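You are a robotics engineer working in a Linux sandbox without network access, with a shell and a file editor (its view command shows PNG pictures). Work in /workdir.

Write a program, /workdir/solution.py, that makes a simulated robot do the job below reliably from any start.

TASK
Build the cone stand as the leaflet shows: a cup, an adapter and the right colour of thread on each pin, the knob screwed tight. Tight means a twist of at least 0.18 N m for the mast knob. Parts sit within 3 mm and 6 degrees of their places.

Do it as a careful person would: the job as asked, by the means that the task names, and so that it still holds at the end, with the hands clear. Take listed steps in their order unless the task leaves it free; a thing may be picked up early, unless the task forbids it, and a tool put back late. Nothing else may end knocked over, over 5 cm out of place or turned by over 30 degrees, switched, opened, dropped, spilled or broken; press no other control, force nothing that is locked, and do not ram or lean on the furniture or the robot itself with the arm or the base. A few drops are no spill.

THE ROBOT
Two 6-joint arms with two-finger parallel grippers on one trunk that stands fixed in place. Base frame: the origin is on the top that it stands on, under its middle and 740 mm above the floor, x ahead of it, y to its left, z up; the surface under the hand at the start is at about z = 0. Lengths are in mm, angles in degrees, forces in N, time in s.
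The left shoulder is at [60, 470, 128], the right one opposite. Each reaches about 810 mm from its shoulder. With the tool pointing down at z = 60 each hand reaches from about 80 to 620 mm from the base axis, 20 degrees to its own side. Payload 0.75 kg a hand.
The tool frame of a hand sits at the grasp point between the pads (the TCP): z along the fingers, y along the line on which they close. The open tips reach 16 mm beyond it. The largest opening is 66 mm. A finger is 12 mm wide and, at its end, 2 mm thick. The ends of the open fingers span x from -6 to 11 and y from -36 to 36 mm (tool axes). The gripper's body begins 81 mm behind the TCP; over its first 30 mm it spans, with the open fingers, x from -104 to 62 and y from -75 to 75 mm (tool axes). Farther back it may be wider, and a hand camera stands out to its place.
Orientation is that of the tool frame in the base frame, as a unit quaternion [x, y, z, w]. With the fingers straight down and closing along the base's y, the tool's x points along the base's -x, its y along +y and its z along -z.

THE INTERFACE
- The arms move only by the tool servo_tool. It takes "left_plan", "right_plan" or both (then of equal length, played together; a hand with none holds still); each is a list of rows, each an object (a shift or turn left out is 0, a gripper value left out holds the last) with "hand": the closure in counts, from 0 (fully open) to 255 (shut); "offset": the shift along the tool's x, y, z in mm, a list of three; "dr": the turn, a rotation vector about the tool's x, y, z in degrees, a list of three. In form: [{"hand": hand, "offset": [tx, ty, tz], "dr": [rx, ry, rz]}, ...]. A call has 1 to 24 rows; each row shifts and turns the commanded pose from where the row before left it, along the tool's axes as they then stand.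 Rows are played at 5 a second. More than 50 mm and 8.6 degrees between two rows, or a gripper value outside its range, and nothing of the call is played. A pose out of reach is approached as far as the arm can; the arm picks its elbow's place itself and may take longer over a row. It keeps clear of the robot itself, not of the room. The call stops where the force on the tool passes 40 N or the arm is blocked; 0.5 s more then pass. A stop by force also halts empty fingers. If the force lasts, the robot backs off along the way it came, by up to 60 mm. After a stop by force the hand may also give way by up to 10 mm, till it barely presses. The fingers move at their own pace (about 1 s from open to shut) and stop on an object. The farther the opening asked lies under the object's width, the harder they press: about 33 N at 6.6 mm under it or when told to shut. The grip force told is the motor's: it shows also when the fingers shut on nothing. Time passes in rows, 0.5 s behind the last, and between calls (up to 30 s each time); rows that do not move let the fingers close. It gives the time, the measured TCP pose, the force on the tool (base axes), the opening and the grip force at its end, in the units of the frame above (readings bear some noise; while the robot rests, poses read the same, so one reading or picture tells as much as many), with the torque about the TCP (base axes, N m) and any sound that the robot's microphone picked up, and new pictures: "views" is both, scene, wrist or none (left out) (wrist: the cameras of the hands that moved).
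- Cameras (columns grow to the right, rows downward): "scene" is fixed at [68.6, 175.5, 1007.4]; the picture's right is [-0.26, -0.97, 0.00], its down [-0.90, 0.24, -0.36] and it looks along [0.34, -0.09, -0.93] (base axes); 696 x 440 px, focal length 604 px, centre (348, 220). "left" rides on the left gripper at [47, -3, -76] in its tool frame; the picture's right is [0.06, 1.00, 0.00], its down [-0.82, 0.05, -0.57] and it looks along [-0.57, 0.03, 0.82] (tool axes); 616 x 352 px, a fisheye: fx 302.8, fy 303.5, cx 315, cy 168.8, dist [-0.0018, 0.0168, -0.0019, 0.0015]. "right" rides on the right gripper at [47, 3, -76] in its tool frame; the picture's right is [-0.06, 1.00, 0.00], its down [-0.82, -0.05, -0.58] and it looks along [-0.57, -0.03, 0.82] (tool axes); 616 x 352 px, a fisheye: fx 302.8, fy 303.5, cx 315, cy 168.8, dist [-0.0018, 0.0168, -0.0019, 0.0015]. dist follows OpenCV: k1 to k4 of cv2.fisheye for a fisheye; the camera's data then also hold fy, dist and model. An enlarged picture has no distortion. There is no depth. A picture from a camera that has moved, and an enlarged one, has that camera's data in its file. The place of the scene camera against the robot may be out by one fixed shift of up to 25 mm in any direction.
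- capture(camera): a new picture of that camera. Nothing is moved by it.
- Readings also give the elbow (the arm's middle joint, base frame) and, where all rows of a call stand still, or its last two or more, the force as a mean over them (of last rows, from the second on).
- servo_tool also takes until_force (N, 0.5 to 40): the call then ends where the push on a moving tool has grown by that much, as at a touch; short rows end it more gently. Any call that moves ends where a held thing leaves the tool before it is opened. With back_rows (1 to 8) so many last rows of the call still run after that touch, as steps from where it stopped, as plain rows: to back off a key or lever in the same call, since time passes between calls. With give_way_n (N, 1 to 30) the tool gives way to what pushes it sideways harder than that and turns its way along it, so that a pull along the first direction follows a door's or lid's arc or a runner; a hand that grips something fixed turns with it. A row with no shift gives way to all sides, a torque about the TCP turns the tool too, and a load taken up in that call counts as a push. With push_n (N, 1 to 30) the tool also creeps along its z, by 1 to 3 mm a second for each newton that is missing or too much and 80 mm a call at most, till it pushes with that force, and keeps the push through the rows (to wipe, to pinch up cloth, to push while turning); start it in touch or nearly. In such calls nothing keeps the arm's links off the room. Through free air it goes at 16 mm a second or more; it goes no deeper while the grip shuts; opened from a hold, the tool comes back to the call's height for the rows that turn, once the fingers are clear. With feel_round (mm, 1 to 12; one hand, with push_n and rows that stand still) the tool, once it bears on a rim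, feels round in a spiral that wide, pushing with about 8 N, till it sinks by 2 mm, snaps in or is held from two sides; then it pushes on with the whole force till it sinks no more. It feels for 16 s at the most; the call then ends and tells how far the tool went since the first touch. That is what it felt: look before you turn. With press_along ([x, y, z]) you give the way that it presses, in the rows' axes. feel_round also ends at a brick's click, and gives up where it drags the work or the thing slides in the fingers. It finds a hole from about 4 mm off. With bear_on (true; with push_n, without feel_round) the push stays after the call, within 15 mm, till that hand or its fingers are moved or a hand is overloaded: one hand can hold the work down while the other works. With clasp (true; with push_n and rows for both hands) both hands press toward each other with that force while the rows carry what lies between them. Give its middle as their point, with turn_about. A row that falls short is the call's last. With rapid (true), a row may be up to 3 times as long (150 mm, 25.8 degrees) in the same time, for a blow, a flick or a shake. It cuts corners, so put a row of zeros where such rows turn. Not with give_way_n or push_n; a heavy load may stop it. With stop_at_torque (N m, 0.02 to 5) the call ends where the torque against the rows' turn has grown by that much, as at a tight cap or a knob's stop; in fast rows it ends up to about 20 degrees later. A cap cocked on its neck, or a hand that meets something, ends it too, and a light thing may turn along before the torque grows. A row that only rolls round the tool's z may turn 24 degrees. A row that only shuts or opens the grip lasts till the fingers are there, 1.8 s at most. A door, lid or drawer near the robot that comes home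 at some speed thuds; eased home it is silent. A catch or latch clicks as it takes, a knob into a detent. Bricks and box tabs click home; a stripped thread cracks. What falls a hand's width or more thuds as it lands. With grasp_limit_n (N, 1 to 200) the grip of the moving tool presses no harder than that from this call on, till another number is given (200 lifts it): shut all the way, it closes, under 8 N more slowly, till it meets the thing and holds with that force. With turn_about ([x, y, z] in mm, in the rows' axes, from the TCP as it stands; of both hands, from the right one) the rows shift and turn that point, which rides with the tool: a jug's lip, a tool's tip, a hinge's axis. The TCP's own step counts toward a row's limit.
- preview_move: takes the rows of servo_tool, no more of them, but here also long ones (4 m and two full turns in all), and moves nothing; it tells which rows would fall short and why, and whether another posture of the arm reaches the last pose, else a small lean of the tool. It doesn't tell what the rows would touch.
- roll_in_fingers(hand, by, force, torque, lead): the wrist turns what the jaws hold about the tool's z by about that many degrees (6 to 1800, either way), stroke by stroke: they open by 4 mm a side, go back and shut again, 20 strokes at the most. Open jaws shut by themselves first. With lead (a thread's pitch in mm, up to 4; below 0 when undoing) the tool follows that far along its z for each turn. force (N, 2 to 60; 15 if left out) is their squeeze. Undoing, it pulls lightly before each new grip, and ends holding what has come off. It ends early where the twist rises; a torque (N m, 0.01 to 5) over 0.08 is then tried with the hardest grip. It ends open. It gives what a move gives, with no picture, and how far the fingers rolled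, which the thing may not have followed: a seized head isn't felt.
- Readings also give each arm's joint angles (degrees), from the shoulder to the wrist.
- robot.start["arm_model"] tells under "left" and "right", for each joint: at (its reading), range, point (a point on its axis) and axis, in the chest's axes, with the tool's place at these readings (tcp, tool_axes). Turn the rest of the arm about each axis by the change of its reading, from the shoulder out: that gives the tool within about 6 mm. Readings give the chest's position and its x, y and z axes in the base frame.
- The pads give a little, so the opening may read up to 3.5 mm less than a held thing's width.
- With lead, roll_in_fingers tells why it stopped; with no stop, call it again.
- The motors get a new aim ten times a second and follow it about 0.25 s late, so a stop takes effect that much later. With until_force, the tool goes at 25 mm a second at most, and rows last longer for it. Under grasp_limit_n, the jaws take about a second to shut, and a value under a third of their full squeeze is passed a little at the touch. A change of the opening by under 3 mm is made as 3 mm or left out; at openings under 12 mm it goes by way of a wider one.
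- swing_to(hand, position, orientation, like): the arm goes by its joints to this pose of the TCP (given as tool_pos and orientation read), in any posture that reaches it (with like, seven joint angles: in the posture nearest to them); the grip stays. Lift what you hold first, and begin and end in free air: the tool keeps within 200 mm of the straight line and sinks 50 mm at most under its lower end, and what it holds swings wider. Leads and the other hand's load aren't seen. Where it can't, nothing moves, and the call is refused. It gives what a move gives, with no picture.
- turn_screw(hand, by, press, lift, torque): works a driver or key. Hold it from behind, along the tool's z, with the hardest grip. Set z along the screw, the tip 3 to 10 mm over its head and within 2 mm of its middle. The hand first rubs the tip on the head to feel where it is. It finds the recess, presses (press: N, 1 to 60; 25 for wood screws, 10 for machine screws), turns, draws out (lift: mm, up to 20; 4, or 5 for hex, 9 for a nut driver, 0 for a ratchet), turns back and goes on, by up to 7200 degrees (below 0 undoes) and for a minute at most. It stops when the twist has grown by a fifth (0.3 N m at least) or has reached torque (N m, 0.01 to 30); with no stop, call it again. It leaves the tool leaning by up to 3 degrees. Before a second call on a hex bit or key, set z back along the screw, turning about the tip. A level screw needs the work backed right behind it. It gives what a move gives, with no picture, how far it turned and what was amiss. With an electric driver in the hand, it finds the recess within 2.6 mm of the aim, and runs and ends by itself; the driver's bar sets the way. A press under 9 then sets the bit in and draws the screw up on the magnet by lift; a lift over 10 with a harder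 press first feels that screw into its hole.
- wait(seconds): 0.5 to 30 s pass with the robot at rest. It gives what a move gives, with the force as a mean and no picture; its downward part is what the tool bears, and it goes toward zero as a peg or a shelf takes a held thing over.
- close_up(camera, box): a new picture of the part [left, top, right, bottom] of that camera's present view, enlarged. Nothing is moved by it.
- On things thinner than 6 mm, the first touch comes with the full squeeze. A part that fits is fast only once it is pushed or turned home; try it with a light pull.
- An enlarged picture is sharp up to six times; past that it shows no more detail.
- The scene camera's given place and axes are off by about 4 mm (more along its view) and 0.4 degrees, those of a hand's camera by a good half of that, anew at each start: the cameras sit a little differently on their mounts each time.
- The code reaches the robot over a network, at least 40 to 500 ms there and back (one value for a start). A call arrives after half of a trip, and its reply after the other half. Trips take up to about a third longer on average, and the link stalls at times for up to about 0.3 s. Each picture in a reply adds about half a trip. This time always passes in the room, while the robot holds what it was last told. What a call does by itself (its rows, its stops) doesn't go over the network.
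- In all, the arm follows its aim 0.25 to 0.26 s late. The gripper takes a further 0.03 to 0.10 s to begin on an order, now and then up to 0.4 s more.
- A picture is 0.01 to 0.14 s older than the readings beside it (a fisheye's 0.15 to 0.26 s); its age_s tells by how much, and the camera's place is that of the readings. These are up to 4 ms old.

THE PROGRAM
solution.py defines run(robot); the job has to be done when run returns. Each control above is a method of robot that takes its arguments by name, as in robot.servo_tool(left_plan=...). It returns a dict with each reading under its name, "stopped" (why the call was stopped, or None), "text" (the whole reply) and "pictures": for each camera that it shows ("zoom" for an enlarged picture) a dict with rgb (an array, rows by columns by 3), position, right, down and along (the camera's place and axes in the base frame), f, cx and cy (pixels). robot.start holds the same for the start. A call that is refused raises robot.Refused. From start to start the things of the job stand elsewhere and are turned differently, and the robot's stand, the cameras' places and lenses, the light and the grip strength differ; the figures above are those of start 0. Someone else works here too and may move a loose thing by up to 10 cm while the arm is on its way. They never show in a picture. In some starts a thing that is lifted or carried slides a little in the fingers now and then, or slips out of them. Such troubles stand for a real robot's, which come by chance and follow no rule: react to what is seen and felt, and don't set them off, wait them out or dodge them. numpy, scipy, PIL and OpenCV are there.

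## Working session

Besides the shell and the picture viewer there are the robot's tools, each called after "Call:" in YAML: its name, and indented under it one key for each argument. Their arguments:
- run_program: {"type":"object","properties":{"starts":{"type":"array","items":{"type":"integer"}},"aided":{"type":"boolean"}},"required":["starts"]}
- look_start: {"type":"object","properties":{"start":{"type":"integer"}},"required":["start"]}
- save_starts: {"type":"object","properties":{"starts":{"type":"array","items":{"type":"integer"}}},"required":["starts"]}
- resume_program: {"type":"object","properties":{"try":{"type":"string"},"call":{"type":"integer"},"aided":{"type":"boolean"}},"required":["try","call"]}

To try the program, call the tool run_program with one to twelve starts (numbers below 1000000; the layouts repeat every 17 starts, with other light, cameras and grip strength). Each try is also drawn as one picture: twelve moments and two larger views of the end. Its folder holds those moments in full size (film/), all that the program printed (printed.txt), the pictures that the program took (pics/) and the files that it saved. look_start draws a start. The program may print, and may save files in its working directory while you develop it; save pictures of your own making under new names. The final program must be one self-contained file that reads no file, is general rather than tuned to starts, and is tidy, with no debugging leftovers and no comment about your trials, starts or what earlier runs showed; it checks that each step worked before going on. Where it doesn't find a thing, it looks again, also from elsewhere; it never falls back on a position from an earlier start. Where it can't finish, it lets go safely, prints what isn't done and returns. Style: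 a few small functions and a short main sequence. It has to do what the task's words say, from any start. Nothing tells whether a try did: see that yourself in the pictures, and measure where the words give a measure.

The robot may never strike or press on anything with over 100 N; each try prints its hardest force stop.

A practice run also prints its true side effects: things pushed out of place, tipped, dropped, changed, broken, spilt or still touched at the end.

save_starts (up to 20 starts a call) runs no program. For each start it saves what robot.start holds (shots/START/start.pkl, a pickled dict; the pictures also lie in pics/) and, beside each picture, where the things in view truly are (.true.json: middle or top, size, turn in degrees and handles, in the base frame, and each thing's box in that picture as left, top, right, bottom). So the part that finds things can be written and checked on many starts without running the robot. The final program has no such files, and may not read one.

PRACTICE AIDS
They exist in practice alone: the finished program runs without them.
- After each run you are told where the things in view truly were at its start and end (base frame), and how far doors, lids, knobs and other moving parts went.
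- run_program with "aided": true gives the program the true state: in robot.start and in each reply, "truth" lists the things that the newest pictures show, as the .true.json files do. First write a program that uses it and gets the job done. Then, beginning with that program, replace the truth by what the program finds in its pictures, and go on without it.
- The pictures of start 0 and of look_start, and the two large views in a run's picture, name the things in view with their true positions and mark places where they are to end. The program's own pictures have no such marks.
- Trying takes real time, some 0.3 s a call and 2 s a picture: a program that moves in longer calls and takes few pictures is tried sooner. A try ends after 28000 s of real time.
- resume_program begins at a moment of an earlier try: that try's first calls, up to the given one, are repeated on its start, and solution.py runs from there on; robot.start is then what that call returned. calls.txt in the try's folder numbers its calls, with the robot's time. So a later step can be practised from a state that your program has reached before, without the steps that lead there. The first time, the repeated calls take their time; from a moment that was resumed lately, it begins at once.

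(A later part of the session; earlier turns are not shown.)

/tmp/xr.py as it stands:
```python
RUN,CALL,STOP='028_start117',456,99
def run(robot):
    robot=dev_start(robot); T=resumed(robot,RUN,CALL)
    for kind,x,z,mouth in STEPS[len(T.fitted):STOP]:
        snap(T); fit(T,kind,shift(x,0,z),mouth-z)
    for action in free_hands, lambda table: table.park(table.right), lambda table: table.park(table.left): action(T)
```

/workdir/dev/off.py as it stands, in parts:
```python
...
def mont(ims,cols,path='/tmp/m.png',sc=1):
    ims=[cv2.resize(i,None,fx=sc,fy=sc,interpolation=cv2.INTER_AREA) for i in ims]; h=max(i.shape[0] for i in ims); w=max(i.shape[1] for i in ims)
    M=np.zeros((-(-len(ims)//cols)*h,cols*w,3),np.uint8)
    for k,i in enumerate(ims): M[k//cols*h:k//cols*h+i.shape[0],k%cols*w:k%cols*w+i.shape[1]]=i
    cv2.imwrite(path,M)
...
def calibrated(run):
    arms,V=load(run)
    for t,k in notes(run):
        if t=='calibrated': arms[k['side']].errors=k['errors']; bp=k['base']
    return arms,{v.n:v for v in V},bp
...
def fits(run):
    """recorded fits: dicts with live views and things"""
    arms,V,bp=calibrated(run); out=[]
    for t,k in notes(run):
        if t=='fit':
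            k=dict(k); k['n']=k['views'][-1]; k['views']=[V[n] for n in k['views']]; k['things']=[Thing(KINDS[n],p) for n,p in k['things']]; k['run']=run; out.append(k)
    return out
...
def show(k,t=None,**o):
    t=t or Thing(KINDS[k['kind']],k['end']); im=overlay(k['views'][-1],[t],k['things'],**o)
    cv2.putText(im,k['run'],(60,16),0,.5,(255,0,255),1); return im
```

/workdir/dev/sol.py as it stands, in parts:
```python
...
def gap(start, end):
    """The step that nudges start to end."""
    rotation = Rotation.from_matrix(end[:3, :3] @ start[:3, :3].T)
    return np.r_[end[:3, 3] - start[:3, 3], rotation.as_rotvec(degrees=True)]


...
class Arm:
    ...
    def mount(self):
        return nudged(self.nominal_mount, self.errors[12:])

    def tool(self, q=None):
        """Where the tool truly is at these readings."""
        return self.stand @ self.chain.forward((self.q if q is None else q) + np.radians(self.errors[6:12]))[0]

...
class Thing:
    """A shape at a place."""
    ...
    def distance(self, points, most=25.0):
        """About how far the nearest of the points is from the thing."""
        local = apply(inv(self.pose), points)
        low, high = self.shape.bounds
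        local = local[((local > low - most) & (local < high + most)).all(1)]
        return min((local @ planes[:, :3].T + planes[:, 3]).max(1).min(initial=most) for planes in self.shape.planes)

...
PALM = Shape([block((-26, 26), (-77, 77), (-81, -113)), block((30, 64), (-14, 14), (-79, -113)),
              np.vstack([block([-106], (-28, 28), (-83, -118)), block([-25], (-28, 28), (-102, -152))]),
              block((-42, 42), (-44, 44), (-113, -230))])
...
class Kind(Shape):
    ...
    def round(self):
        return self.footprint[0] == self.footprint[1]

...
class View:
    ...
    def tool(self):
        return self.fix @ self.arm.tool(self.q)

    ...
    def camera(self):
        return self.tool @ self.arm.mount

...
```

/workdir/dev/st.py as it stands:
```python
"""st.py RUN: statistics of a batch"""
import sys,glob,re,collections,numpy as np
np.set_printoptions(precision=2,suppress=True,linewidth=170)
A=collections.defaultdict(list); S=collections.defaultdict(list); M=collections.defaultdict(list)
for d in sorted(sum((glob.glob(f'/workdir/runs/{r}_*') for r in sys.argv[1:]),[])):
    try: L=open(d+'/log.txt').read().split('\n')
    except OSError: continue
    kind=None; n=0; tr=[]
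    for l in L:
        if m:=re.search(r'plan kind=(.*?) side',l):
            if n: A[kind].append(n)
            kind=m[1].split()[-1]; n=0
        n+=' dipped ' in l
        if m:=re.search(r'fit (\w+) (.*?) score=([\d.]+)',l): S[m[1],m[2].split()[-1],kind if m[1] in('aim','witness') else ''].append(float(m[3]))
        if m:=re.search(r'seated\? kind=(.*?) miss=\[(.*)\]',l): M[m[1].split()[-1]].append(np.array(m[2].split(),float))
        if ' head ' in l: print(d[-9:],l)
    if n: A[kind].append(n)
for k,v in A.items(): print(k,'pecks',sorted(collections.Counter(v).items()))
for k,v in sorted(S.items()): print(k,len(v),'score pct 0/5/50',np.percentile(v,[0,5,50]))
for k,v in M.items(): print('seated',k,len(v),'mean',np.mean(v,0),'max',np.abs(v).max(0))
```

```bash
cd /workdir; cat src/g_work.py
```

```text
# ---------------------------------------------------------------- handling

HOVER = 18  # how high a load waits over what it is to meet


def strain(q):
    """How awkward a posture is."""
    elbow, roll, bend, spin = np.degrees(q[2:])
    return (roll / 60) ** 2 + (spin / 110) ** 2 + 2 * max(0, 4.5 - elbow / 10) ** 2 + max(0, 3 - bend / 10) ** 2


class Plan:
    """The best way for an arm to carry a thing to one of some places; it costs TOUCH or more if there is none."""

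    def __init__(self, table, arm, thing, places, tilts, rise):
        self.table, self.arm, self.thing, self.kind, self.cost = table, arm, thing, thing.shape, np.inf
        for spare, (rank, hold), short, tilt in itertools.product((20, 9), enumerate(self.kind.holds), (0, 3, 6), tilts):
            grasp, opening = self.kind.grasp(hold, tilt, short), min(66, self.kind.width + spare)
            cost = 15 * (spare < 20) + 25 * (rank > 0) + 10 * short + abs(tilt) / 10
            if cost < self.cost:
                taking, start = self.stance([thing.pose], grasp, opening, 30)
                if cost + taking < min(self.cost, TOUCH):
                    giving, end = self.stance(places, grasp, self.kind.width + 8, rise)
                    if cost + taking + giving < self.cost:
                        self.cost, self.start, self.end = cost + taking + giving, start, end
                        self.hold, self.grasp, self.opening = hold, grasp, opening

    def stance(self, places, grasp, width, rise):
        """The cost of the best way to have the hand round the thing at one of the places, and the thing's pose for it."""
        arm, options, best = self.arm, [], (np.inf, None)
        for place in (place @ turn(Z, yaw) for place in places for yaw in self.kind.twins):
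            tool = place @ grasp
            if tool[2, 2] < -0.42 and abs(tool[2, 1]) < 0.55 and arm.reaches(tool):
                goals = tool, tool @ shift(-25 * Z), shift(rise * Z) @ tool
                if all(arm.reaches(arm.leaning(goal)) for goal in goals):
                    options.append((max(strain(arm.joints(goal)) for goal in goals) + 20 * abs(tool[2, 1]), place, tool))
        for cost, place, tool in sorted(options, key=lambda option: option[0]):
            if cost < best[0]:
                cost += self.table.crowding([tool, tool @ BACK_OFF], width, ignore=self.thing)
                best = min(best, (cost, place), key=lambda option: option[0])
        return best


def backed_off(arm, tool):
    """The pose behind this one, as far back as the arm reaches."""
    poses = [tool @ shift(-back * Z) for back in range(60, 0, -5)]
    return next((goal for goal in poses if arm.reaches(shift(3 * Z) @ goal)), tool)


def sight(table, arm, thing, spread):
    """Measures a thing in a close picture."""
    return locate(thing, [View(arm, thing.middle, thing.shape.radius + 15)], table.things, spread)


def pick(table, plan):
    """Takes the thing, after a close look at it."""
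    arm, thing, kind = plan.arm, plan.thing, plan.kind
    note('plan', kind=kind.name, side=arm.side, cost=plan.cost, grasp=plan.grasp, start=plan.start, end=plan.end)
    thing.pose = plan.start
    table.travel(arm, backed_off(arm, thing.pose @ plan.grasp))
    arm.open(66)
    table.astray.append(thing)
    if sight(table, arm, thing, (4, 4, 1.5, 2, 2, 2)) < 0.55:
        raise Trouble(f'the {kind.name} is not where it was')
    arm.open(plan.opening)
    tool = thing.pose @ plan.grasp
    arm.slide(*(arm.leaning(tool @ shift(-back * Z)) for back in (25, 3)), pace=15)
    arm.settle(arm.leaning(tool), 1.0)
    arm.shut(kind.force)
    note('shut', miss=gap(tool, arm.tool()), width=arm.width, force=arm.reply[arm.side + '_finger_force'])
    if not -6 < arm.width - kind.width < 5:
        raise Trouble(f'the fingers did not get the {kind.name}')
    table.forget(table.astray.pop())
    arm.load, arm.held, arm.origin = thing, inv(arm.tool()) @ thing.pose, thing.pose
    arm.held[1, 3] -= apply(arm.held, plan.hold)[1]
    arm.rise(70 if table.floor(thing.middle)[2] > MAT_TOP else 30)


def gauge(arm):
    """Measures how the load sits in the fingers, and tells whether it was seen there."""
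    load, kind, fits = arm.load, arm.load.shape, []
    view = View(arm, apply(arm.tool() @ arm.held, Z * min(kind.middle[2], 20)), min(kind.radius, 50) + 10)
    for spread in (2, 0.7, 2, 1.5, 5, 1.5), (5, 1, 5, 2, 12, 2):
        if not fits or fits[0][0] < 0.6:
            load.pose = view.tool @ arm.held
            fits.append((locate(load, [view], [], spread, view.tool @ shift(Z * kind.depth)), load.pose))
    score, load.pose = max(fits, key=lambda fit: fit[0])
    arm.held = inv(view.tool) @ load.pose if score > 0.4 else arm.held
    return score > 0.4


def holding(arm, place, height=0.0):
    """The tool's pose that holds the load so high over the place."""
    return arm.leaning(place @ shift(Z * height) @ inv(arm.held), arm.held[:3, 3])


def release(arm):
    """Lets go and backs off."""
    thing, arm.load = arm.load, None
    thing.pose = arm.tool() @ arm.held
    arm.open(thing.shape.width + 8)
    arm.slide(backed_off(arm, arm.tool()), pace=15)
    arm.open(66)
    return thing


def set_down(table, arm, place):
    table.travel(arm, holding(arm, shift(30 * Z) @ place))
    gauge(arm)
    arm.slide(holding(arm, shift(5 * Z) @ place), pace=12)
    arm.slide(holding(arm, shift(-1 * Z) @ place), pace=3, free=False)
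    table.astray.append(arm.load)
    if sight(table, arm, release(arm), (2, 2, 3, 3, 3, 2)) < 0.5:
        raise Trouble('a part did not stay where it was put')
    table.loose.insert(0, table.astray.pop())


def restage(table, thing, patience):
    """Sets the thing down where both arms reach it: in its usual way or, failing that, so that it can be set up next."""
    kind, plans = thing.shape, []
    tilts = [0] + [way * tilt for tilt in (10, 20, 35, 45, 55, 70, 90, 110, 125, 140) for way in (1, -1)]
    for rest, yaws in (kind.rests[0], (90, -90)), (kind.lying, (45, 175, -45, -175)):
        if not plans or min(plan.cost for plan in plans) > patience:
            places = table.free_places(thing, [turn(Z, yaw) @ rest for yaw in yaws])
            plans += [Plan(table, arm, thing, places, tilts, 30) for arm in (table.left, table.right)]
    plan = min(plans, key=lambda plan: plan.cost)
    if plan.cost >= TOUCH:
        table.astray.append(thing)
        raise Trouble(f'the {kind.name} lies where no hand can take it')
    pick(table, plan)
    set_down(table, plan.arm, plan.end)


def fetch(table, kind, place, rise):
    """Gets a part into the left hand, so held that it can go to the place; gives that place as the hand needs it turned."""
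    for patience in 100, 200, 300, 400:
        thing = table.find(kind)
        plan = Plan(table, table.left, thing, [place], kind.tilts, rise)
        if plan.cost < patience:
            pick(table, plan)
            return plan.end
        restage(table, thing, patience)
    raise Trouble(f'the {kind.name} cannot be brought within reach')


def free_hands(table):
    """Puts a load back where it was taken from, and gets the hands away from the parts."""
    for arm in sorted((table.left, table.right), key=lambda arm: arm.load is None):
        arm.call('wait', seconds=2)
        arm.aim = None
        if arm.load and arm.width < 5:
            arm.load.pose = arm.tool() @ arm.held
            table.astray.append(arm.load)
            arm.load = None
        if arm.load:
            arm.rise(70)
            set_down(table, arm, arm.origin)
        elif arm.width < 60:
            arm.open(arm.width + 10)
            arm.slide(backed_off(arm, arm.tool()), free=False)
            arm.open(66)
```

```bash
cd /workdir; cat src/h_job.py src/z_dev.py; cat dev/build.sh dev/res.sh
```

```text
# ---------------------------------------------------------------- the job

TIGHT = 0.18  # N m


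def side_view(table, point, yaw, radius):
    """A view from the side by the right hand's camera, at a yaw to the row of pins, with the left hand staying where it is."""
    table.working, low = table.right, point[2] < 100
    return table.look(table.right, point, heading(table.base.pose[:, 0]) % 180 + yaw, 40 if low else 50, 320 if low else 260, radius)


def anchor(view, mates, mouth, things):
    """Corrects the view's camera by how it shows the mates round the mouth: roughly by the first, finely by the last."""
    rough = (1.5, 1.5, .7, .1, .1, 1) if view.arm.side == 'left' else (4, 4, 3.5, .1, .1, 2)
    for mate, spread in (mates[0], rough), (mates[-1], (.7, .7, .5, .1, .1, 1)):
        seen = Thing(mate.shape, mate.pose)
        score = locate(seen, [view], [thing for thing in things if thing is not mate], spread, shift(mouth))
        view.fix = shift(mouth - apply(seen.pose @ inv(mate.pose), mouth)) @ view.fix
    if score < 0.45:
        raise Trouble('the socket or the mast is not where it was')
    return view


def witness(table, load):
    """Measures the left hand's load against the socket or the mast's head, from two sides."""
    arm, mast, bar = table.left, table.part(MAST), table.part(BAR)
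    mouth, things = apply(table.base.pose, Z * (PLATE_TOP + STUD_TOP if mast else SOCKET_TOP)), table.things + arm.body()[:2]
    if load.shape is MAST:
        mates = [table.base, Thing(SOCKET, table.base.pose)]
        sights = [(View(arm, mouth + 20 * Z, 45), mates), (side_view(table, mouth + 20 * Z, -42, 45), mates)]
    elif load.shape is BAR:
        yaws = sorted((-50, -18), key=lambda yaw: abs(yaw + 90 - heading(table.right.tool()[:, 2])))
        sights = [(side_view(table, mouth, yaw, 65), [mast]) for yaw in yaws]
    else:
        sights = [(View(arm, mouth, 65), [bar]), (side_view(table, mouth, -50, 35), [bar, mast])]
    views = [anchor(view, mates, mouth, things + [load]) for view, mates in sights]
    pivot, spread = pose(load.pose[:3, 3], arm.tool()[:3, :3]), (3, 1.5, 3, 1.5, 5 if load.shape is MAST else 2, 1)
    if locate(load, views, things, spread, pivot, tries=20) > 0.4:
        arm.held = inv(arm.tool()) @ load.pose


def aim(table, arm, seat):
    """Measures the hovering load and what it is to meet; gives its place."""
    base, before = table.base, table.base.pose
    if not gauge(arm):
        raise Trouble(f'the {arm.load.shape.name} is not in the fingers as it should be')
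    if arm.load.shape in (MAST, BAR, KNOB):
        witness(table, arm.load)
    elif locate(base, [View(arm, (before @ seat)[:3, 3], 250)], table.things + [arm.load], (1, 1, .01, .01, .01, .3)) < 0.45:
        base.pose = before
        table.astray.append(base)
        raise Trouble('the base is not where it was')
    return base.pose @ seat


def height(arm, place):
    """How high the load is over its place."""
    return (inv(place) @ arm.tool() @ arm.held)[2, 3]


def enter(arm, place, mouth):
    """Lines the load up with the mouth, which it meets at that height over its place, and tells whether it went in."""
    arm.settle(holding(arm, place, mouth + HOVER - 3), 1.0)
    arm.slide(holding(arm, place, mouth + 4), pace=6)
    arm.trim(arm.held[:3, 3], apply(place, Z * mouth), arm.load.shape.play)
    note('trimmed', at=(inv(place) @ arm.tool() @ arm.held)[:3, 3], steps=np.degrees(arm.steps_to(arm.held[:3, 3], apply(place, Z * mouth))[3:5]))
    for depth in 5, 10:
        arm.dip(arm.held[:3, 3], apply(place, Z * (mouth - depth)))
        note('dipped' if depth == 5 else 'deeper', at=(inv(place) @ arm.tool() @ arm.held)[:3, 3] - Z * mouth, force=arm.reply[arm.side + '_contact_force'])
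        if height(arm, place) < mouth - 2.2:
            return True
    return False


def lower(arm, place, mouth):
    """Lowers the load to its place and tells whether it got there."""
    for stage in sorted({max(mouth - 14, -1), -1}, reverse=True):
        for extra in 0, 2:
            if not extra or height(arm, place) > stage + 3.5:
                arm.slide(holding(arm, place, stage - extra), pace=10, free=False)
                note('lowered', level=stage, at=(inv(place) @ arm.tool() @ arm.held)[:3, 3], force=arm.reply[arm.side + '_contact_force'])
        if height(arm, place) > stage + 4:
            return False
    return True


def insert(table, kind, seat, mouth):
    """Fetches a part and puts it on its pin, socket, spigot or stud, as far as it goes without turning."""
    arm = table.left
    seat = inv(table.base.pose) @ fetch(table, kind, table.base.pose @ seat, mouth + HOVER)
    table.travel(arm, holding(arm, table.base.pose @ seat, mouth + HOVER))
    for _ in range(6):
        place = aim(table, arm, seat)
        if enter(arm, place, mouth) and (kind is KNOB or lower(arm, place, mouth)):
            return
        arm.slide(holding(arm, place, mouth + HOVER), pace=12, free=False)
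    raise Trouble(f'the {kind.name} does not go home')


def seated(table, thing, seat):
    """Looks whether the thing is on its seat, from where the left hand is and then from elsewhere."""
    kind, place = thing.shape, table.base.pose @ seat
    for yaw in None, -75, -15:
        thing.pose = place
        if yaw is None:
            view = View(table.left, thing.middle, kind.radius + 15)
        else:
            view = table.look(table.left, thing.middle, yaw, 10, 200 + kind.radius / 2, kind.radius + 15)
        if locate(thing, [view], table.things, (2, 2, 3, 3, 3, 2)) > 0.55:
            miss = gap(place, thing.pose)
            note('seated?', kind=kind.name, miss=miss)
            if norm(miss[:2]) < 8 and -3 < miss[2] < (8 if kind is KNOB else 3) and norm(miss[3:5]) < 5:
                thing.pose = place
                return True
    return False


def recover(table, kind, seat):
    """Frees the hands and looks for what has gone astray, which may have dropped onto its seat."""
    free_hands(table)
    while table.astray:
        thing = table.astray.pop()
        point = thing.middle
        table.forget(thing)
        if thing is table.base:
            table.follow_base()
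        elif thing.shape is kind and norm((point - (table.base.pose @ seat)[:3, 3])[:2]) < 30 and seated(table, thing, seat):
            table.fitted.append(thing)
        else:
            table.search(thing.shape, point)


def put_on(table, kind, seat, mouth):
    """Puts a part on its seat and sees that it is there."""
    insert(table, kind, seat, mouth)
    table.astray.append(table.left.load)
    if not seated(table, release(table.left), seat):
        raise Trouble(f'the {kind.name} is not on its seat')
    table.fitted.append(table.astray.pop())


def over(arm, knob, height, yaw=None):
    """The tool's pose at a height over the knob's foot; unless a yaw is given, the wrist stays rolled as it is."""
    goal = shift(apply(knob.pose, Z * height)) @ hand_down(heading(-arm.tool()[:, 0]) if yaw is None else yaw)
    return arm.leaning(goal, Z * (height - 10))


def regrip(table, force):
    """Lets go of the knob, winds the wrist back, looks and takes hold again."""
    arm, knob = table.left, table.part(KNOB)
    arm.open(KNOB.width + 28)
    arm.slide(over(arm, knob, 34), pace=10)
    arm.roll(ROLL_LIMIT, 23)
    table.astray.append(knob)
    if sight(table, arm, knob, (2, 2, 3, .1, .1, .1)) < 0.5:
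        raise Trouble('the knob is not on its stud')
    arm.settle(over(arm, knob, 21.5), 1.0)
    arm.shut(force)
    if not -6 < arm.width - KNOB.width < 4:
        raise Trouble('the fingers did not get the knob')
    table.astray.pop()


def steady(table):
    """Sets the right hand's fingers round the bar's end, so that the knob cannot drag the bar askew."""
    arm, bar = table.right, table.part(BAR).pose
    fork = bar @ turn(Z, 180 * (bar[1, 0] > 0)) @ shift(112, 0, BAR_TOP / 2) @ hand_down(180, 70)
    table.working = arm
    table.travel(arm, backed_off(arm, fork))
    arm.slide(fork @ shift(-3 * Z), pace=12)
    arm.settle(fork, 1.0)
    arm.open(BAR.width + 4)


def tighten(arm, friction):
    """Turns on in small steps till the knob is well tight or works out of the fingers; gives the twist that it got."""
    twists, most, width = [], 0, arm.width
    while most < 1.5 * TIGHT and len(twists) < 36 and arm.width > width - 2:
        arm.take_aim()
        arm.roll(np.degrees(arm.aim[5]) - 4, 2)
        twists.append(arm.twist - friction)
        most = max(most, sum(twists[-6:]) / 6)
    note('tightened', most=most, twists=twists, friction=friction, heard=arm.reply.get('heard'))
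    return most


def check_head(table):
    """Sees that the knob is down on the bar, and that the bar lies along the row of pins."""
    bar, knob = Thing(BAR, table.part(BAR).pose), Thing(KNOB, table.part(KNOB).pose)
    for yaw in -50, 10:
        view, bar.pose, knob.pose = side_view(table, knob.middle, yaw, 65), table.part(BAR).pose, table.part(KNOB).pose
        score = locate(bar, [view], [knob], (1.5, 1.5, 1.5, .5, .5, 3))
        knob.pose = bar.pose @ shift(Z * (BAR_TOP + 1))
        score = min(score, locate(knob, [view], [bar], (.3, .3, 2, .1, .1, .1)))
        lift, skew = (inv(bar.pose) @ knob.pose)[2, 3] - BAR_TOP, gap(table.base.pose, bar.pose)[5]
        note('head', score=score, lift=lift, skew=skew)
        if score > 0.4 and lift < 1.5 and abs(skew) < 4.5:
            return
    raise Trouble('the knob is not down on a straight bar')


def screw(table):
    """Runs the knob down its thread and tightens it."""
    arm, knob, friction = table.left, table.part(KNOB), [0.04]
    table.travel(arm, over(arm, knob, 50, heading(knob.middle - arm.chain.points[1])))
    steady(table)
    for _ in range(16):
        regrip(table, 12)
        if not arm.roll(-ROLL_LIMIT, 16, sink=1.5, stop_at_torque=0.12):
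            friction.append(arm.twist)
            note('stroke', Tq=friction[-1], w=arm.width)
            continue
        regrip(table, 200)
        if tighten(arm, np.median(friction)) > 1.15 * TIGHT:
            free_hands(table)
            return check_head(table)
    raise Trouble('the knob does not get tight')


def persist(table, action, remedy, tries):
    """Does an action; where something goes wrong, applies the remedy and tries again."""
    for attempt in range(tries):
        try:
            if attempt:
                remedy()
            return action()
        except (Trouble, table.left.robot.Refused) as trouble:
            note('TROUBLE', what=str(trouble))
            reason = trouble
    raise Trouble(reason)


def fit(table, kind, seat, mouth):
    """Does one step of the leaflet."""
    count = len(table.fitted)

    def step():
        if len(table.fitted) == count:
            put_on(table, kind, seat, mouth)
        if kind is KNOB:
            screw(table)
    persist(table, step, lambda: recover(table, kind, seat), 10)


# The leaflet's steps: the part, its seat's x and height on the base, and the height at which it meets its pin, socket or stud.
STEPS = ([(CUP, x, PLATE_TOP, PIN_TOP) for x in PINS]
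         + [(ADAPTER, x, PLATE_TOP + CUP_FLOOR, PIN_TOP) for x in PINS]
         + [(cone, x, PLATE_TOP + CUP_FLOOR, PIN_TOP) for cone, x in zip(CONES, PINS)]
         + [(MAST, 0, PLATE_TOP, SOCKET_TOP), (BAR, 0, PLATE_TOP + SHOULDER, PLATE_TOP + SHOULDER + 6.75),
            (KNOB, 0, PLATE_TOP + SHOULDER + BAR_TOP, PLATE_TOP + STUD_TOP)])


def run(robot):
    robot = dev_start(robot)
    table, steps = Table(robot), list(STEPS)
    try:
        persist(table, table.survey, lambda: free_hands(table), 3)
        while steps:
            kind, x, z, mouth = steps[0]
            snap(table)
            fit(table, kind, shift(x, 0, z), mouth - z)
            steps.pop(0)
    except (Trouble, robot.Refused) as trouble:
        print(f'Gave up, as {trouble}. Not done:', ', '.join(step[0].name for step in steps))
    for action in free_hands, lambda table: table.park(table.right), lambda table: table.park(table.left):
        with contextlib.suppress(Trouble, robot.Refused):
            action(table)

def note(tag, /, **k):
    np.set_printoptions(precision=2, suppress=True, linewidth=200)
    f = lambda v: ('%.2f' % v if isinstance(v, float) else str(np.r_[v[:3, 3], gap(np.eye(4), v)[3:]]) if np.shape(v) == (4, 4) else str(np.array(v)) if isinstance(v, (list, tuple)) else str(v))
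    line = ' '.join([str(getattr(DEV.get('rec'), 'n', '')), tag] + ['%s=%s' % (a, f(b)) for a, b in k.items()])
    if DEV.get('rec'):
        DEV['rec'].note(tag, **k)
        open('log.txt', 'a').write(line + '\n')
    else:
        print(line)
DEV = {}

def note_fit(thing, start, views, things, spread, pivot, score, tries):
    if DEV.get('rec'):
        name = lambda t: getattr(t.shape, 'name', None)
        DEV['rec'].note('fit', kind=name(thing), start=start, end=thing.pose, views=[v.n for v in views], spread=spread, pivot=pivot, score=score,
                        things=[(name(t), t.pose) for t in things if name(t) and t is not thing], why=__import__('sys')._getframe(2).f_code.co_name)
        open('log.txt', 'a').write('%d   fit %s %s score=%.2f tries=%d moved=%s\n' % (DEV['rec'].n, __import__('sys')._getframe(2).f_code.co_name, name(thing), score, tries, gap(inv(pivot) @ start, inv(pivot) @ thing.pose)))

def snap(T):
    import pickle
    if DEV.get('rec'):
        nm = lambda t: t.shape.name if hasattr(t.shape, 'name') else 'post' if t.shape is POST else 'furniture' if t.shape is FURNITURE else 'rest ' + [k.name for k in RESTS if RESTS[k] is t.shape][0]
        arm = lambda a: dict(errors=a.errors, lag=a.lag, lag_cov=a.lag_cov, aim=a.aim, reply={k: v for k, v in a.reply.items() if k != 'pictures'}, held=a.held, load=a.load and nm(a.load))
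        pickle.dump(dict(left=arm(T.left), right=arm(T.right), working=T.working.side, **{k: [(nm(t), t.pose) for t in getattr(T, k)] for k in ('fixtures', 'loose', 'fitted')}),
                    open(DEV.get('dir', '.') + '/snap_%d.pkl' % DEV['rec'].n, 'wb'))
        note('snap', fitted=len(T.fitted))

def resumed(robot, run, n):
    import pickle
    from rec import read
    L = read(f'/workdir/runs/{run}/rec.pkl')
    robot.start = ([k['start'] for name, k, r in L if name == 'note:start'] + [L[0][2]])[0]
    S, T = pickle.load(open(f'/workdir/runs/{run}/snap_{n}.pkl', 'rb')), Table(robot)
    K = {k.name: k for k in [BASE, MAT, CUP, ADAPTER, MAST, BAR, KNOB] + CONES} | {'post': POST, 'furniture': FURNITURE} | {'rest ' + k.name: v for k, v in RESTS.items()}
    for k in 'fixtures', 'loose', 'fitted':
        setattr(T, k, [Thing(K[a], p) for a, p in S[k]])
    T.mat, T.base, T.working = T.fixtures[2], T.fixtures[3], getattr(T, S['working'])
    for a in T.left, T.right:
        r = S[a.side].pop('reply'); a.__dict__.update(S[a.side]); a.side == S['working'] and a.reply.update(r); a.aim = a.aim if a.aim is None or a.aim.shape == (6,) else a.chain.inverse(a.aim); a.load = a.load and Thing(K[a.load], np.eye(4))
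        if DEV.get('rec'): note('calibrated', side=a.side, errors=a.errors, base=T.base.pose)
    if DEV.get('rec'): DEV['rec'].note('start', start=robot.start); DEV['rec'].n = n
    return T

def dev_start(robot):
    import sys; sys.path.insert(0, '/workdir/dev')
    from rec import Rec
    DEV['rec'] = Rec(robot)
    return DEV['rec']
#!/bin/bash
# build.sh [test file]: solution.py = sources + optional dev main
cd /workdir; cat src/*.py > dev/sol.py
if [ -n "$1" ]; then (cat dev/sol.py; echo "import sys; sys.path.insert(0,'/workdir/dev'); from rec import Rec; np.set_printoptions(precision=2,suppress=True,linewidth=170)"; cat $1) > solution.py; else cp dev/sol.py solution.py; fi
python3 -m py_compile solution.py
#!/bin/bash
# res.sh RUN CALL [STOP]
(echo "RUN,CALL,STOP='$1',$2,${3:-99}"; cat /workdir/dev/xr.py) > /tmp/xr.py; /workdir/dev/build.sh /tmp/xr.py
```

```bash
cd /workdir/dev; cat off.py sf.py xr.py; python3 st.py 031
```

```text
"""dev: offline replay helpers"""
import sys,time,pickle; sys.path.insert(0,'/workdir/dev')
import sol; from sol import *; from rec import read; import tab
np.set_printoptions(precision=2,suppress=True,linewidth=170)
class FakeRobot:
    def __init__(s,start): s.start=start
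def load(run):
    L=read(f'/workdir/runs/{run}/rec.pkl'); rb=FakeRobot(([k['start'] for n,k,r in L if n=='note:start']+[L[0][2]])[0]); arms={s:Arm(rb,s,dict(rb.start)) for s in('left','right')}; views=[]; tag=None; n=0
    for name,k,r in L[1:]:
        if name.startswith('note'):
            if name=='note:view': tag=k.get('name')
            continue
        n=r.get('n',n+1)
        if name=='close_up' and k['camera']!='scene':
            v=View.__new__(View); v.read(arms[k['camera']],r['pictures']['zoom']); v.tag=tag; v.n=n; v.side=k['camera']; views.append(v)
        elif 'left_tool_pos' in r:
            for a in arms.values(): a.reply=r
    return arms,views
def overlay(view,things,others=(),reach=3,sc=1,fingers=False,**o):
    im=cv2.resize(view.rgb[...,::-1],None,fx=sc,fy=sc,interpolation=cv2.INTER_CUBIC)
    dot=lambda p,c,r=14: cv2.circle(im,tuple(int(v) for v in ((p+.5)*sc-.5)*16),r,c,-1,cv2.LINE_AA,4)
    for t in things:
        fr=inv(view.camera)@t.pose; rows=t.shape.edges; f=np.einsum('ni,nki->nk',inv(fr)[:3,3]-rows[:,0],rows[:,2:4])>0; rows=rows[f[:,0]!=f[:,1]]
        rows=rows[view.shows(apply(t.pose,rows[:,0]),{t,*others},**o)]
        for p in view.pixels(apply(fr,rows[:,0])): dot(p,(0,0,255))
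        tr=Trace(view,t,others,reach,**o)
        for p,m in zip(view.pixels(apply(fr,tr.points)),tr.misses()):
            if abs(m)<1: dot(p,(0,255,0))
    if fingers:
        P=apply(inv(view.camera)@view.tool,view.hand.skin); P=P[P[:,2]>3]
        for p in view.pixels(P):
            if abs(p).max()<2000: dot(p,(255,0,255),10)
    cv2.putText(im,str(getattr(view,'n','')),(3,16),0,.6,(255,0,255),2)
    return im
def mont(ims,cols,path='/tmp/m.png',sc=1):
    ims=[cv2.resize(i,None,fx=sc,fy=sc,interpolation=cv2.INTER_AREA) for i in ims]; h=max(i.shape[0] for i in ims); w=max(i.shape[1] for i in ims)
    M=np.zeros((-(-len(ims)//cols)*h,cols*w,3),np.uint8)
    for k,i in enumerate(ims): M[k//cols*h:k//cols*h+i.shape[0],k%cols*w:k%cols*w+i.shape[1]]=i
    cv2.imwrite(path,M)
def notes(run):
    return [(n[5:],k) for n,k,r in read(f'/workdir/runs/{run}/rec.pkl') if n.startswith('note')]
def calibrated(run):
    arms,V=load(run)
    for t,k in notes(run):
        if t=='calibrated': arms[k['side']].errors=k['errors']; bp=k['base']
    return arms,{v.n:v for v in V},bp
KINDS={k.name:k for k in [BASE,MAT,CUP,ADAPTER,MAST,BAR,KNOB]+CONES}
def fits(run):
    """recorded fits: dicts with live views and things"""
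    arms,V,bp=calibrated(run); out=[]
    for t,k in notes(run):
        if t=='fit':
            k=dict(k); k['n']=k['views'][-1]; k['views']=[V[n] for n in k['views']]; k['things']=[Thing(KINDS[n],p) for n,p in k['things']]; k['run']=run; out.append(k)
    return out
def refit(k,**o):
    t=Thing(KINDS[k['kind']],k['start']); s=locate(t,k['views'],k['things'],o.pop('spread',k['spread']),k['pivot'],**o); return t,s
def show(k,t=None,**o):
    t=t or Thing(KINDS[k['kind']],k['end']); im=overlay(k['views'][-1],[t],k['things'],**o)
    cv2.putText(im,k['run'],(60,16),0,.5,(255,0,255),1); return im
"""sf.py run n n n: overlays of recorded fits, refitted with the present code"""
from off import *
F=fits(sys.argv[1]); ims=[]
for n in sys.argv[2:]:
    for k in F:
        if k['n']==int(n):
            t,s=refit(k); print(n,k['kind'],k['why'],'was %.2f now %.2f'%(k['score'],s),gap(inv(k['pivot'])@k['start'],inv(k['pivot'])@t.pose)); ims.append(show(k,t))
mont(ims,2 if len(ims)<5 else 3,sc=1 if len(ims)<5 else .8)
def run(robot):
    robot=dev_start(robot); T=resumed(robot,RUN,CALL)
    for kind,x,z,mouth in STEPS[len(T.fitted):STOP]:
        snap(T); fit(T,kind,shift(x,0,z),mouth-z)
    for action in free_hands, lambda table: table.park(table.right), lambda table: table.park(table.left): action(T)
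_start132 609 head score=0.71 lift=-0.19 skew=1.12
_start133 646 head score=0.74 lift=-0.18 skew=-0.78
_start135 588 head score=0.54 lift=-0.06 skew=0.86
_start136 589 head score=0.70 lift=-0.18 skew=0.16
_start137 1019 head score=0.61 lift=-0.12 skew=-0.24
_start138 624 head score=0.72 lift=-0.15 skew=-1.49
_start140 602 head score=0.72 lift=-0.01 skew=1.82
_start141 668 head score=0.72 lift=-0.16 skew=0.34
_start143 663 head score=0.66 lift=-0.05 skew=1.32
cup pecks [(1, 48)]
adapter pecks [(1, 48)]
cone pecks [(1, 48)]
mast pecks [(1, 11)]
bar pecks [(1, 9), (2, 2)]
knob pecks [(1, 6), (2, 1), (3, 3)]
('aim', 'base', 'adapter') 48 score pct 0/5/50 [0.8  0.83 0.91]
('aim', 'base', 'cone') 48 score pct 0/5/50 [0.69 0.78 0.93]
('aim', 'base', 'cup') 48 score pct 0/5/50 [0.81 0.85 0.91]
('anchor', 'None', '') 30 score pct 0/5/50 [0.   0.   0.82]
('anchor', 'bar', '') 71 score pct 0/5/50 [0.   0.   0.87]
('anchor', 'base', '') 30 score pct 0/5/50 [0.   0.   0.74]
('anchor', 'mast', '') 69 score pct 0/5/50 [0.73 0.74 0.82]
('check_head', 'bar', '') 9 score pct 0/5/50 [0.84 0.86 0.9 ]
('check_head', 'knob', '') 9 score pct 0/5/50 [0.54 0.57 0.71]
('detect', 'cone', '') 1 score pct 0/5/50 [0.63 0.63 0.63]
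('detect', 'cup', '') 3 score pct 0/5/50 [0.63 0.63 0.63]
('detect', 'knob', '') 469 score pct 0/5/50 [0.   0.29 0.46]
('detect', 'mast', '') 4 score pct 0/5/50 [0.34 0.37 0.57]
('gauge', 'adapter', '') 56 score pct 0/5/50 [0.51 0.71 0.86]
('gauge', 'bar', '') 13 score pct 0/5/50 [0.74 0.76 0.81]
('gauge', 'cone', '') 75 score pct 0/5/50 [0.   0.15 0.81]
('gauge', 'cup', '') 48 score pct 0/5/50 [0.68 0.71 0.76]
('gauge', 'knob', '') 40 score pct 0/5/50 [0.44 0.74 0.81]
('gauge', 'mast', '') 27 score pct 0/5/50 [0.68 0.7  0.76]
('seated', 'adapter', '') 48 score pct 0/5/50 [0.82 0.84 0.89]
('seated', 'bar', '') 11 score pct 0/5/50 [0.88 0.89 0.93]
('seated', 'cone', '') 48 score pct 0/5/50 [0.86 0.87 0.9 ]
('seated', 'cup', '') 48 score pct 0/5/50 [0.8  0.83 0.87]
('seated', 'knob', '') 15 score pct 0/5/50 [0.19 0.19 0.7 ]
('seated', 'mast', '') 11 score pct 0/5/50 [0.75 0.78 0.82]
('sight', 'adapter', '') 64 score pct 0/5/50 [0.   0.84 0.91]
('sight', 'bar', '') 11 score pct 0/5/50 [0.94 0.94 0.95]
('sight', 'cone', '') 95 score pct 0/5/50 [0.32 0.83 0.89]
('sight', 'cup', '') 53 score pct 0/5/50 [0.05 0.85 0.9 ]
('sight', 'knob', '') 138 score pct 0/5/50 [0.   0.23 0.8 ]
('sight', 'mast', '') 29 score pct 0/5/50 [0.8  0.84 0.9 ]
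('witness', 'bar', 'bar') 13 score pct 0/5/50 [0.77 0.84 0.92]
('witness', 'knob', 'knob') 17 score pct 0/5/50 [0.54 0.55 0.65]
('witness', 'mast', 'mast') 11 score pct 0/5/50 [0.8  0.81 0.86]
seated cup 48 mean [ 0.1   0.05  0.03 -0.1  -0.12  0.  ] max [0.67 0.85 0.72 0.5  0.58 0.  ]
seated adapter 48 mean [ 0.09  0.03  0.3  -0.13 -0.23 -0.01] max [0.62 0.79 0.89 0.38 0.48 0.48]
seated cone 48 mean [ 0.24 -0.29  0.72 -0.07 -0.16 -0.14] max [1.97 1.69 1.27 0.31 0.41 0.9 ]
seated mast 11 mean [0.07 0.07 0.27 0.01 0.03 0.05] max [2.53 2.04 0.78 0.17 1.72 1.17]
seated bar 11 mean [-0.36 -0.09  0.71  0.34 -0.04 -0.06] max [1.42 0.48 1.24 0.62 0.26 0.37]
seated knob 9 mean [-0.53 -0.4   4.9  -0.38 -0.26  0.  ] max [1.71 1.43 6.08 2.44 1.15 0.12]
```

```bash
cd /workdir; ls runs | tail -14; grep -n "" runs/031_start131/log.txt | sed -n '/^[0-9]*:6[5-9][0-9] /p' | cut -c1-230 | head -40
```

```text
029_start117
030_start117
031_start131
031_start132
031_start133
031_start134
031_start135
031_start136
031_start137
031_start138
031_start140
031_start141
031_start142
031_start143
283:651   fit seated bar score=0.93 tries=2 moved=[ 0.11 -0.37  0.2   0.24 -0.26 -0.14]
284:651 seated? kind=bar miss=[ 0.11 -0.37  0.2   0.24 -0.26 -0.14]
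285:651 snap fitted=14
286:651 plan kind=knob side=left cost=13.35 grasp=[ -3.42   0.    19.4    0.   160.     0.  ] start=[ 276.28 -153.75    7.79    0.44   -1.76  -75.56] end=[387.58 111.99 200.    -0.     0.   -88.48]
287:655   fit sight knob score=0.82 tries=2 moved=[-0.13 -0.86 -0.44 -0.08  1.01  0.15]
288:666 shut miss=[ 0.14 -1.17  3.68 -0.21  0.01  0.  ] width=24.50 force=17.80
289:670   fit gauge knob score=0.83 tries=2 moved=[ 1.53 -0.14 -1.61  0.38  1.4  -0.15]
290:673   fit anchor bar score=0.00 tries=10 moved=[0. 0. 0. 0. 0. 0.]
291:673   fit anchor bar score=0.00 tries=10 moved=[0. 0. 0. 0. 0. 0.]
292:673 TROUBLE what=the socket or the mast is not where it was
293:679   fit gauge knob score=0.83 tries=2 moved=[ 0.09 -0.01 -0.15  0.07  0.18 -0.02]
294:685   fit sight knob score=0.83 tries=2 moved=[ 1.12 -0.52 -4.23  0.83  0.67  0.08]
295:686 plan kind=knob side=left cost=18.43 grasp=[ -3.42   0.    19.4    0.   160.     0.  ] start=[ 277.37 -157.74    7.87   -0.41   -0.22  -75.51] end=[387.58 111.99 200.    -0.     0.   -88.48]
296:689   fit sight knob score=0.86 tries=2 moved=[-0.12  0.23 -0.49 -0.28 -0.03  0.03]
```

```bash
cd /workdir/dev; cat > t40.py <<'E'
from off import *
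ims=[]
for run,n0,n1 in (('031_start131',670,674),('031_start142',408,416)):
    arms,V,bp=calibrated(run)
    for k in fits(run):
        if n0<=k['n']<=n1:
            v=k['views'][-1]; print(run,k['n'],k['kind'],k['why'],k['score'],v.side,v.rgb.shape,v.f,v.centre, k['start'][:3,3], [t.shape.name for t in k['things']][-5:])
            print(' cam',v.camera[:3,3],' tool',v.tool[:3,3], gap(np.eye(4),v.tool)[3:])
            if k['kind']: ims.append(show(k,fingers=True))
mont(ims,2)
E
python3 t40.py
```

```text
031_start131 670 knob gauge 0.8333333333333334 left (616, 616, 3) 1035.9 [302.  516.1] [389.12 112.62 225.89] []
 cam [383.57 184.81 307.74]  tool [389.03 114.75 248.96] [114.69 117.81 -20.19]
031_start131 671 bar anchor 0.0 left (616, 616, 3) 535.9 [309.2 508.9] [387.58 111.99 191.  ] ['yellow cone', 'green cone', 'blue cone', 'mast', 'knob']
 cam [383.57 184.81 307.84]  tool [389.03 114.75 249.06] [114.69 117.81 -20.19]
031_start131 671 bar anchor 0.0 left (616, 616, 3) 535.9 [309.2 508.9] [387.58 111.99 191.  ] ['yellow cone', 'green cone', 'blue cone', 'mast', 'knob']
 cam [383.57 184.81 307.84]  tool [389.03 114.75 249.06] [114.69 117.81 -20.19]
031_start142 411 mast gauge 0.7894736842105263 left (616, 616, 3) 491.5 [293.2 546. ] [371.33 137.64  68.61] []
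 cam [270.95 153.92 123.22]  tool [363.27 139.27 125.52] [ 11.5  119.72  -7.01]
031_start142 412 base anchor 0.0 left (616, 616, 3) 495.6 [291.9 552. ] [371.47 137.34   8.  ] ['red cone', 'yellow cone', 'green cone', 'blue cone', 'mast']
 cam [270.95 153.92 123.22]  tool [363.27 139.27 125.53] [ 11.5  119.72  -7.02]
031_start142 412 None anchor 0.0 left (616, 616, 3) 495.6 [291.9 552. ] [371.47 137.34   8.  ] ['red cone', 'yellow cone', 'green cone', 'blue cone', 'mast']
 cam [270.95 153.92 123.22]  tool [363.27 139.27 125.53] [ 11.5  119.72  -7.02]
```

View /tmp/m.png

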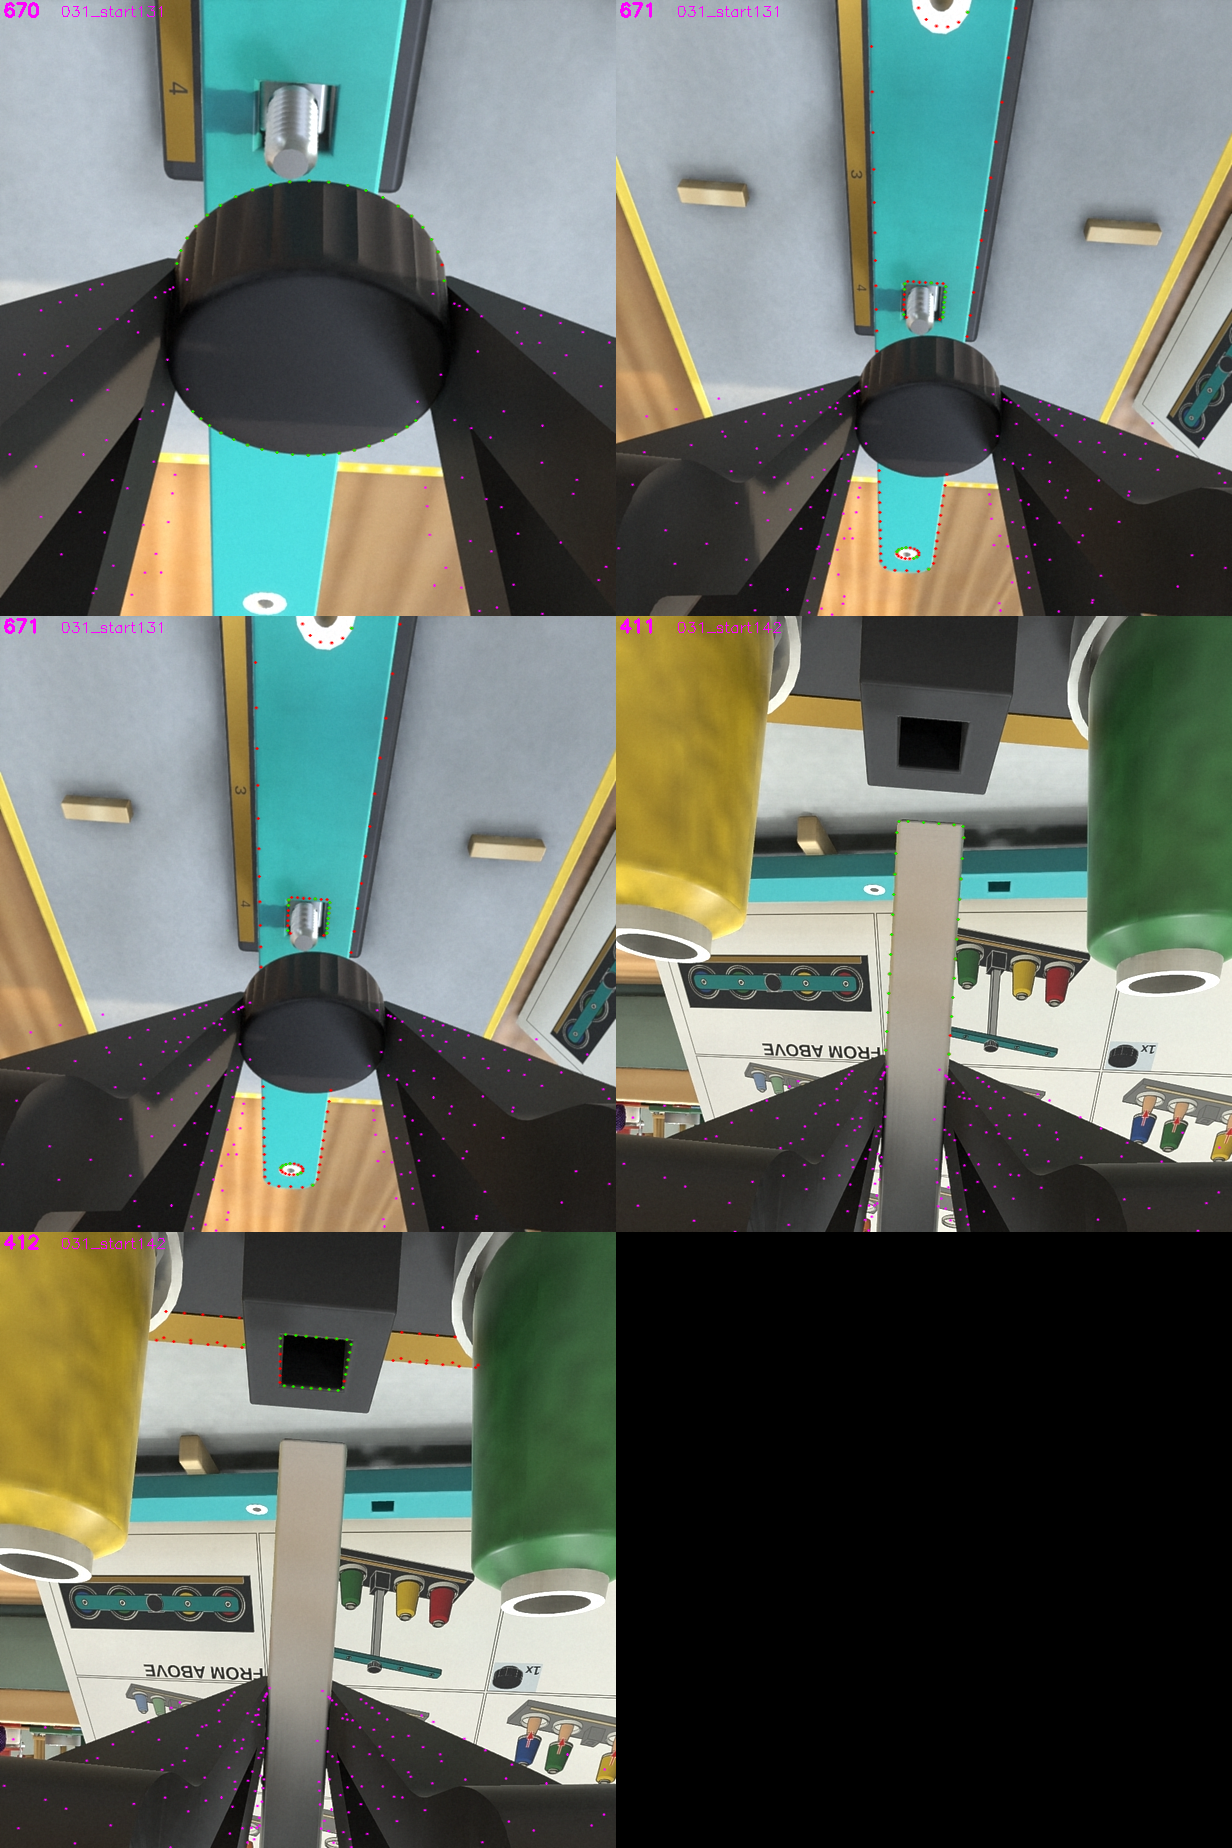

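```bash
cd /workdir/dev; cat > t41.py <<'E'
from off import *
import glob
for d in sorted(glob.glob('/workdir/runs/031_*')):
    run=d.split('/')[-1]
    arms,V,bp=calibrated(run)
    print(run, *[(s, a.mount[:3,3].round(1).tolist(), round(Thing(PALM,np.eye(4)).distance(a.mount[:3,3][None]),2)) for s,a in arms.items()])
E
python3 t41.py
```

```text
031_start131 ('left', [45.8, -3.5, -79.3], np.float64(-0.26)) ('right', [44.4, 5.7, -75.6], np.float64(3.39))
031_start132 ('left', [45.6, -2.2, -77.0], np.float64(2.01)) ('right', [52.9, 2.9, -79.2], np.float64(-0.19))
031_start133 ('left', [44.1, -4.9, -74.7], np.float64(4.34)) ('right', [44.9, 2.6, -72.5], np.float64(6.51))
031_start134 ('left', [42.8, -1.5, -73.1], np.float64(5.87)) ('right', [48.3, 3.2, -74.4], np.float64(4.58))
031_start135 ('left', [48.1, -2.2, -77.4], np.float64(1.55)) ('right', [46.2, 1.6, -77.8], np.float64(1.2))
031_start136 ('left', [43.3, -4.0, -73.4], np.float64(5.64)) ('right', [44.9, -0.1, -75.7], np.float64(3.28))
031_start137 ('left', [45.8, -5.7, -76.6], np.float64(2.45)) ('right', [44.3, 4.1, -73.8], np.float64(5.23))
031_start138 ('left', [42.5, -3.1, -71.6], np.float64(7.42)) ('right', [46.2, 4.1, -71.4], np.float64(7.64))
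031_start140 ('left', [48.3, -2.8, -76.8], np.float64(2.22)) ('right', [47.1, 4.4, -77.5], np.float64(1.5))
031_start141 ('left', [45.4, -4.1, -76.6], np.float64(2.42)) ('right', [45.9, 3.3, -74.6], np.float64(4.4))
031_start142 ('left', [48.9, -3.4, -79.6], np.float64(-0.63)) ('right', [47.8, 3.1, -78.2], np.float64(0.85))
031_start143 ('left', [45.4, -1.3, -78.2], np.float64(0.85)) ('right', [45.7, 2.0, -75.2], np.float64(3.85))
```

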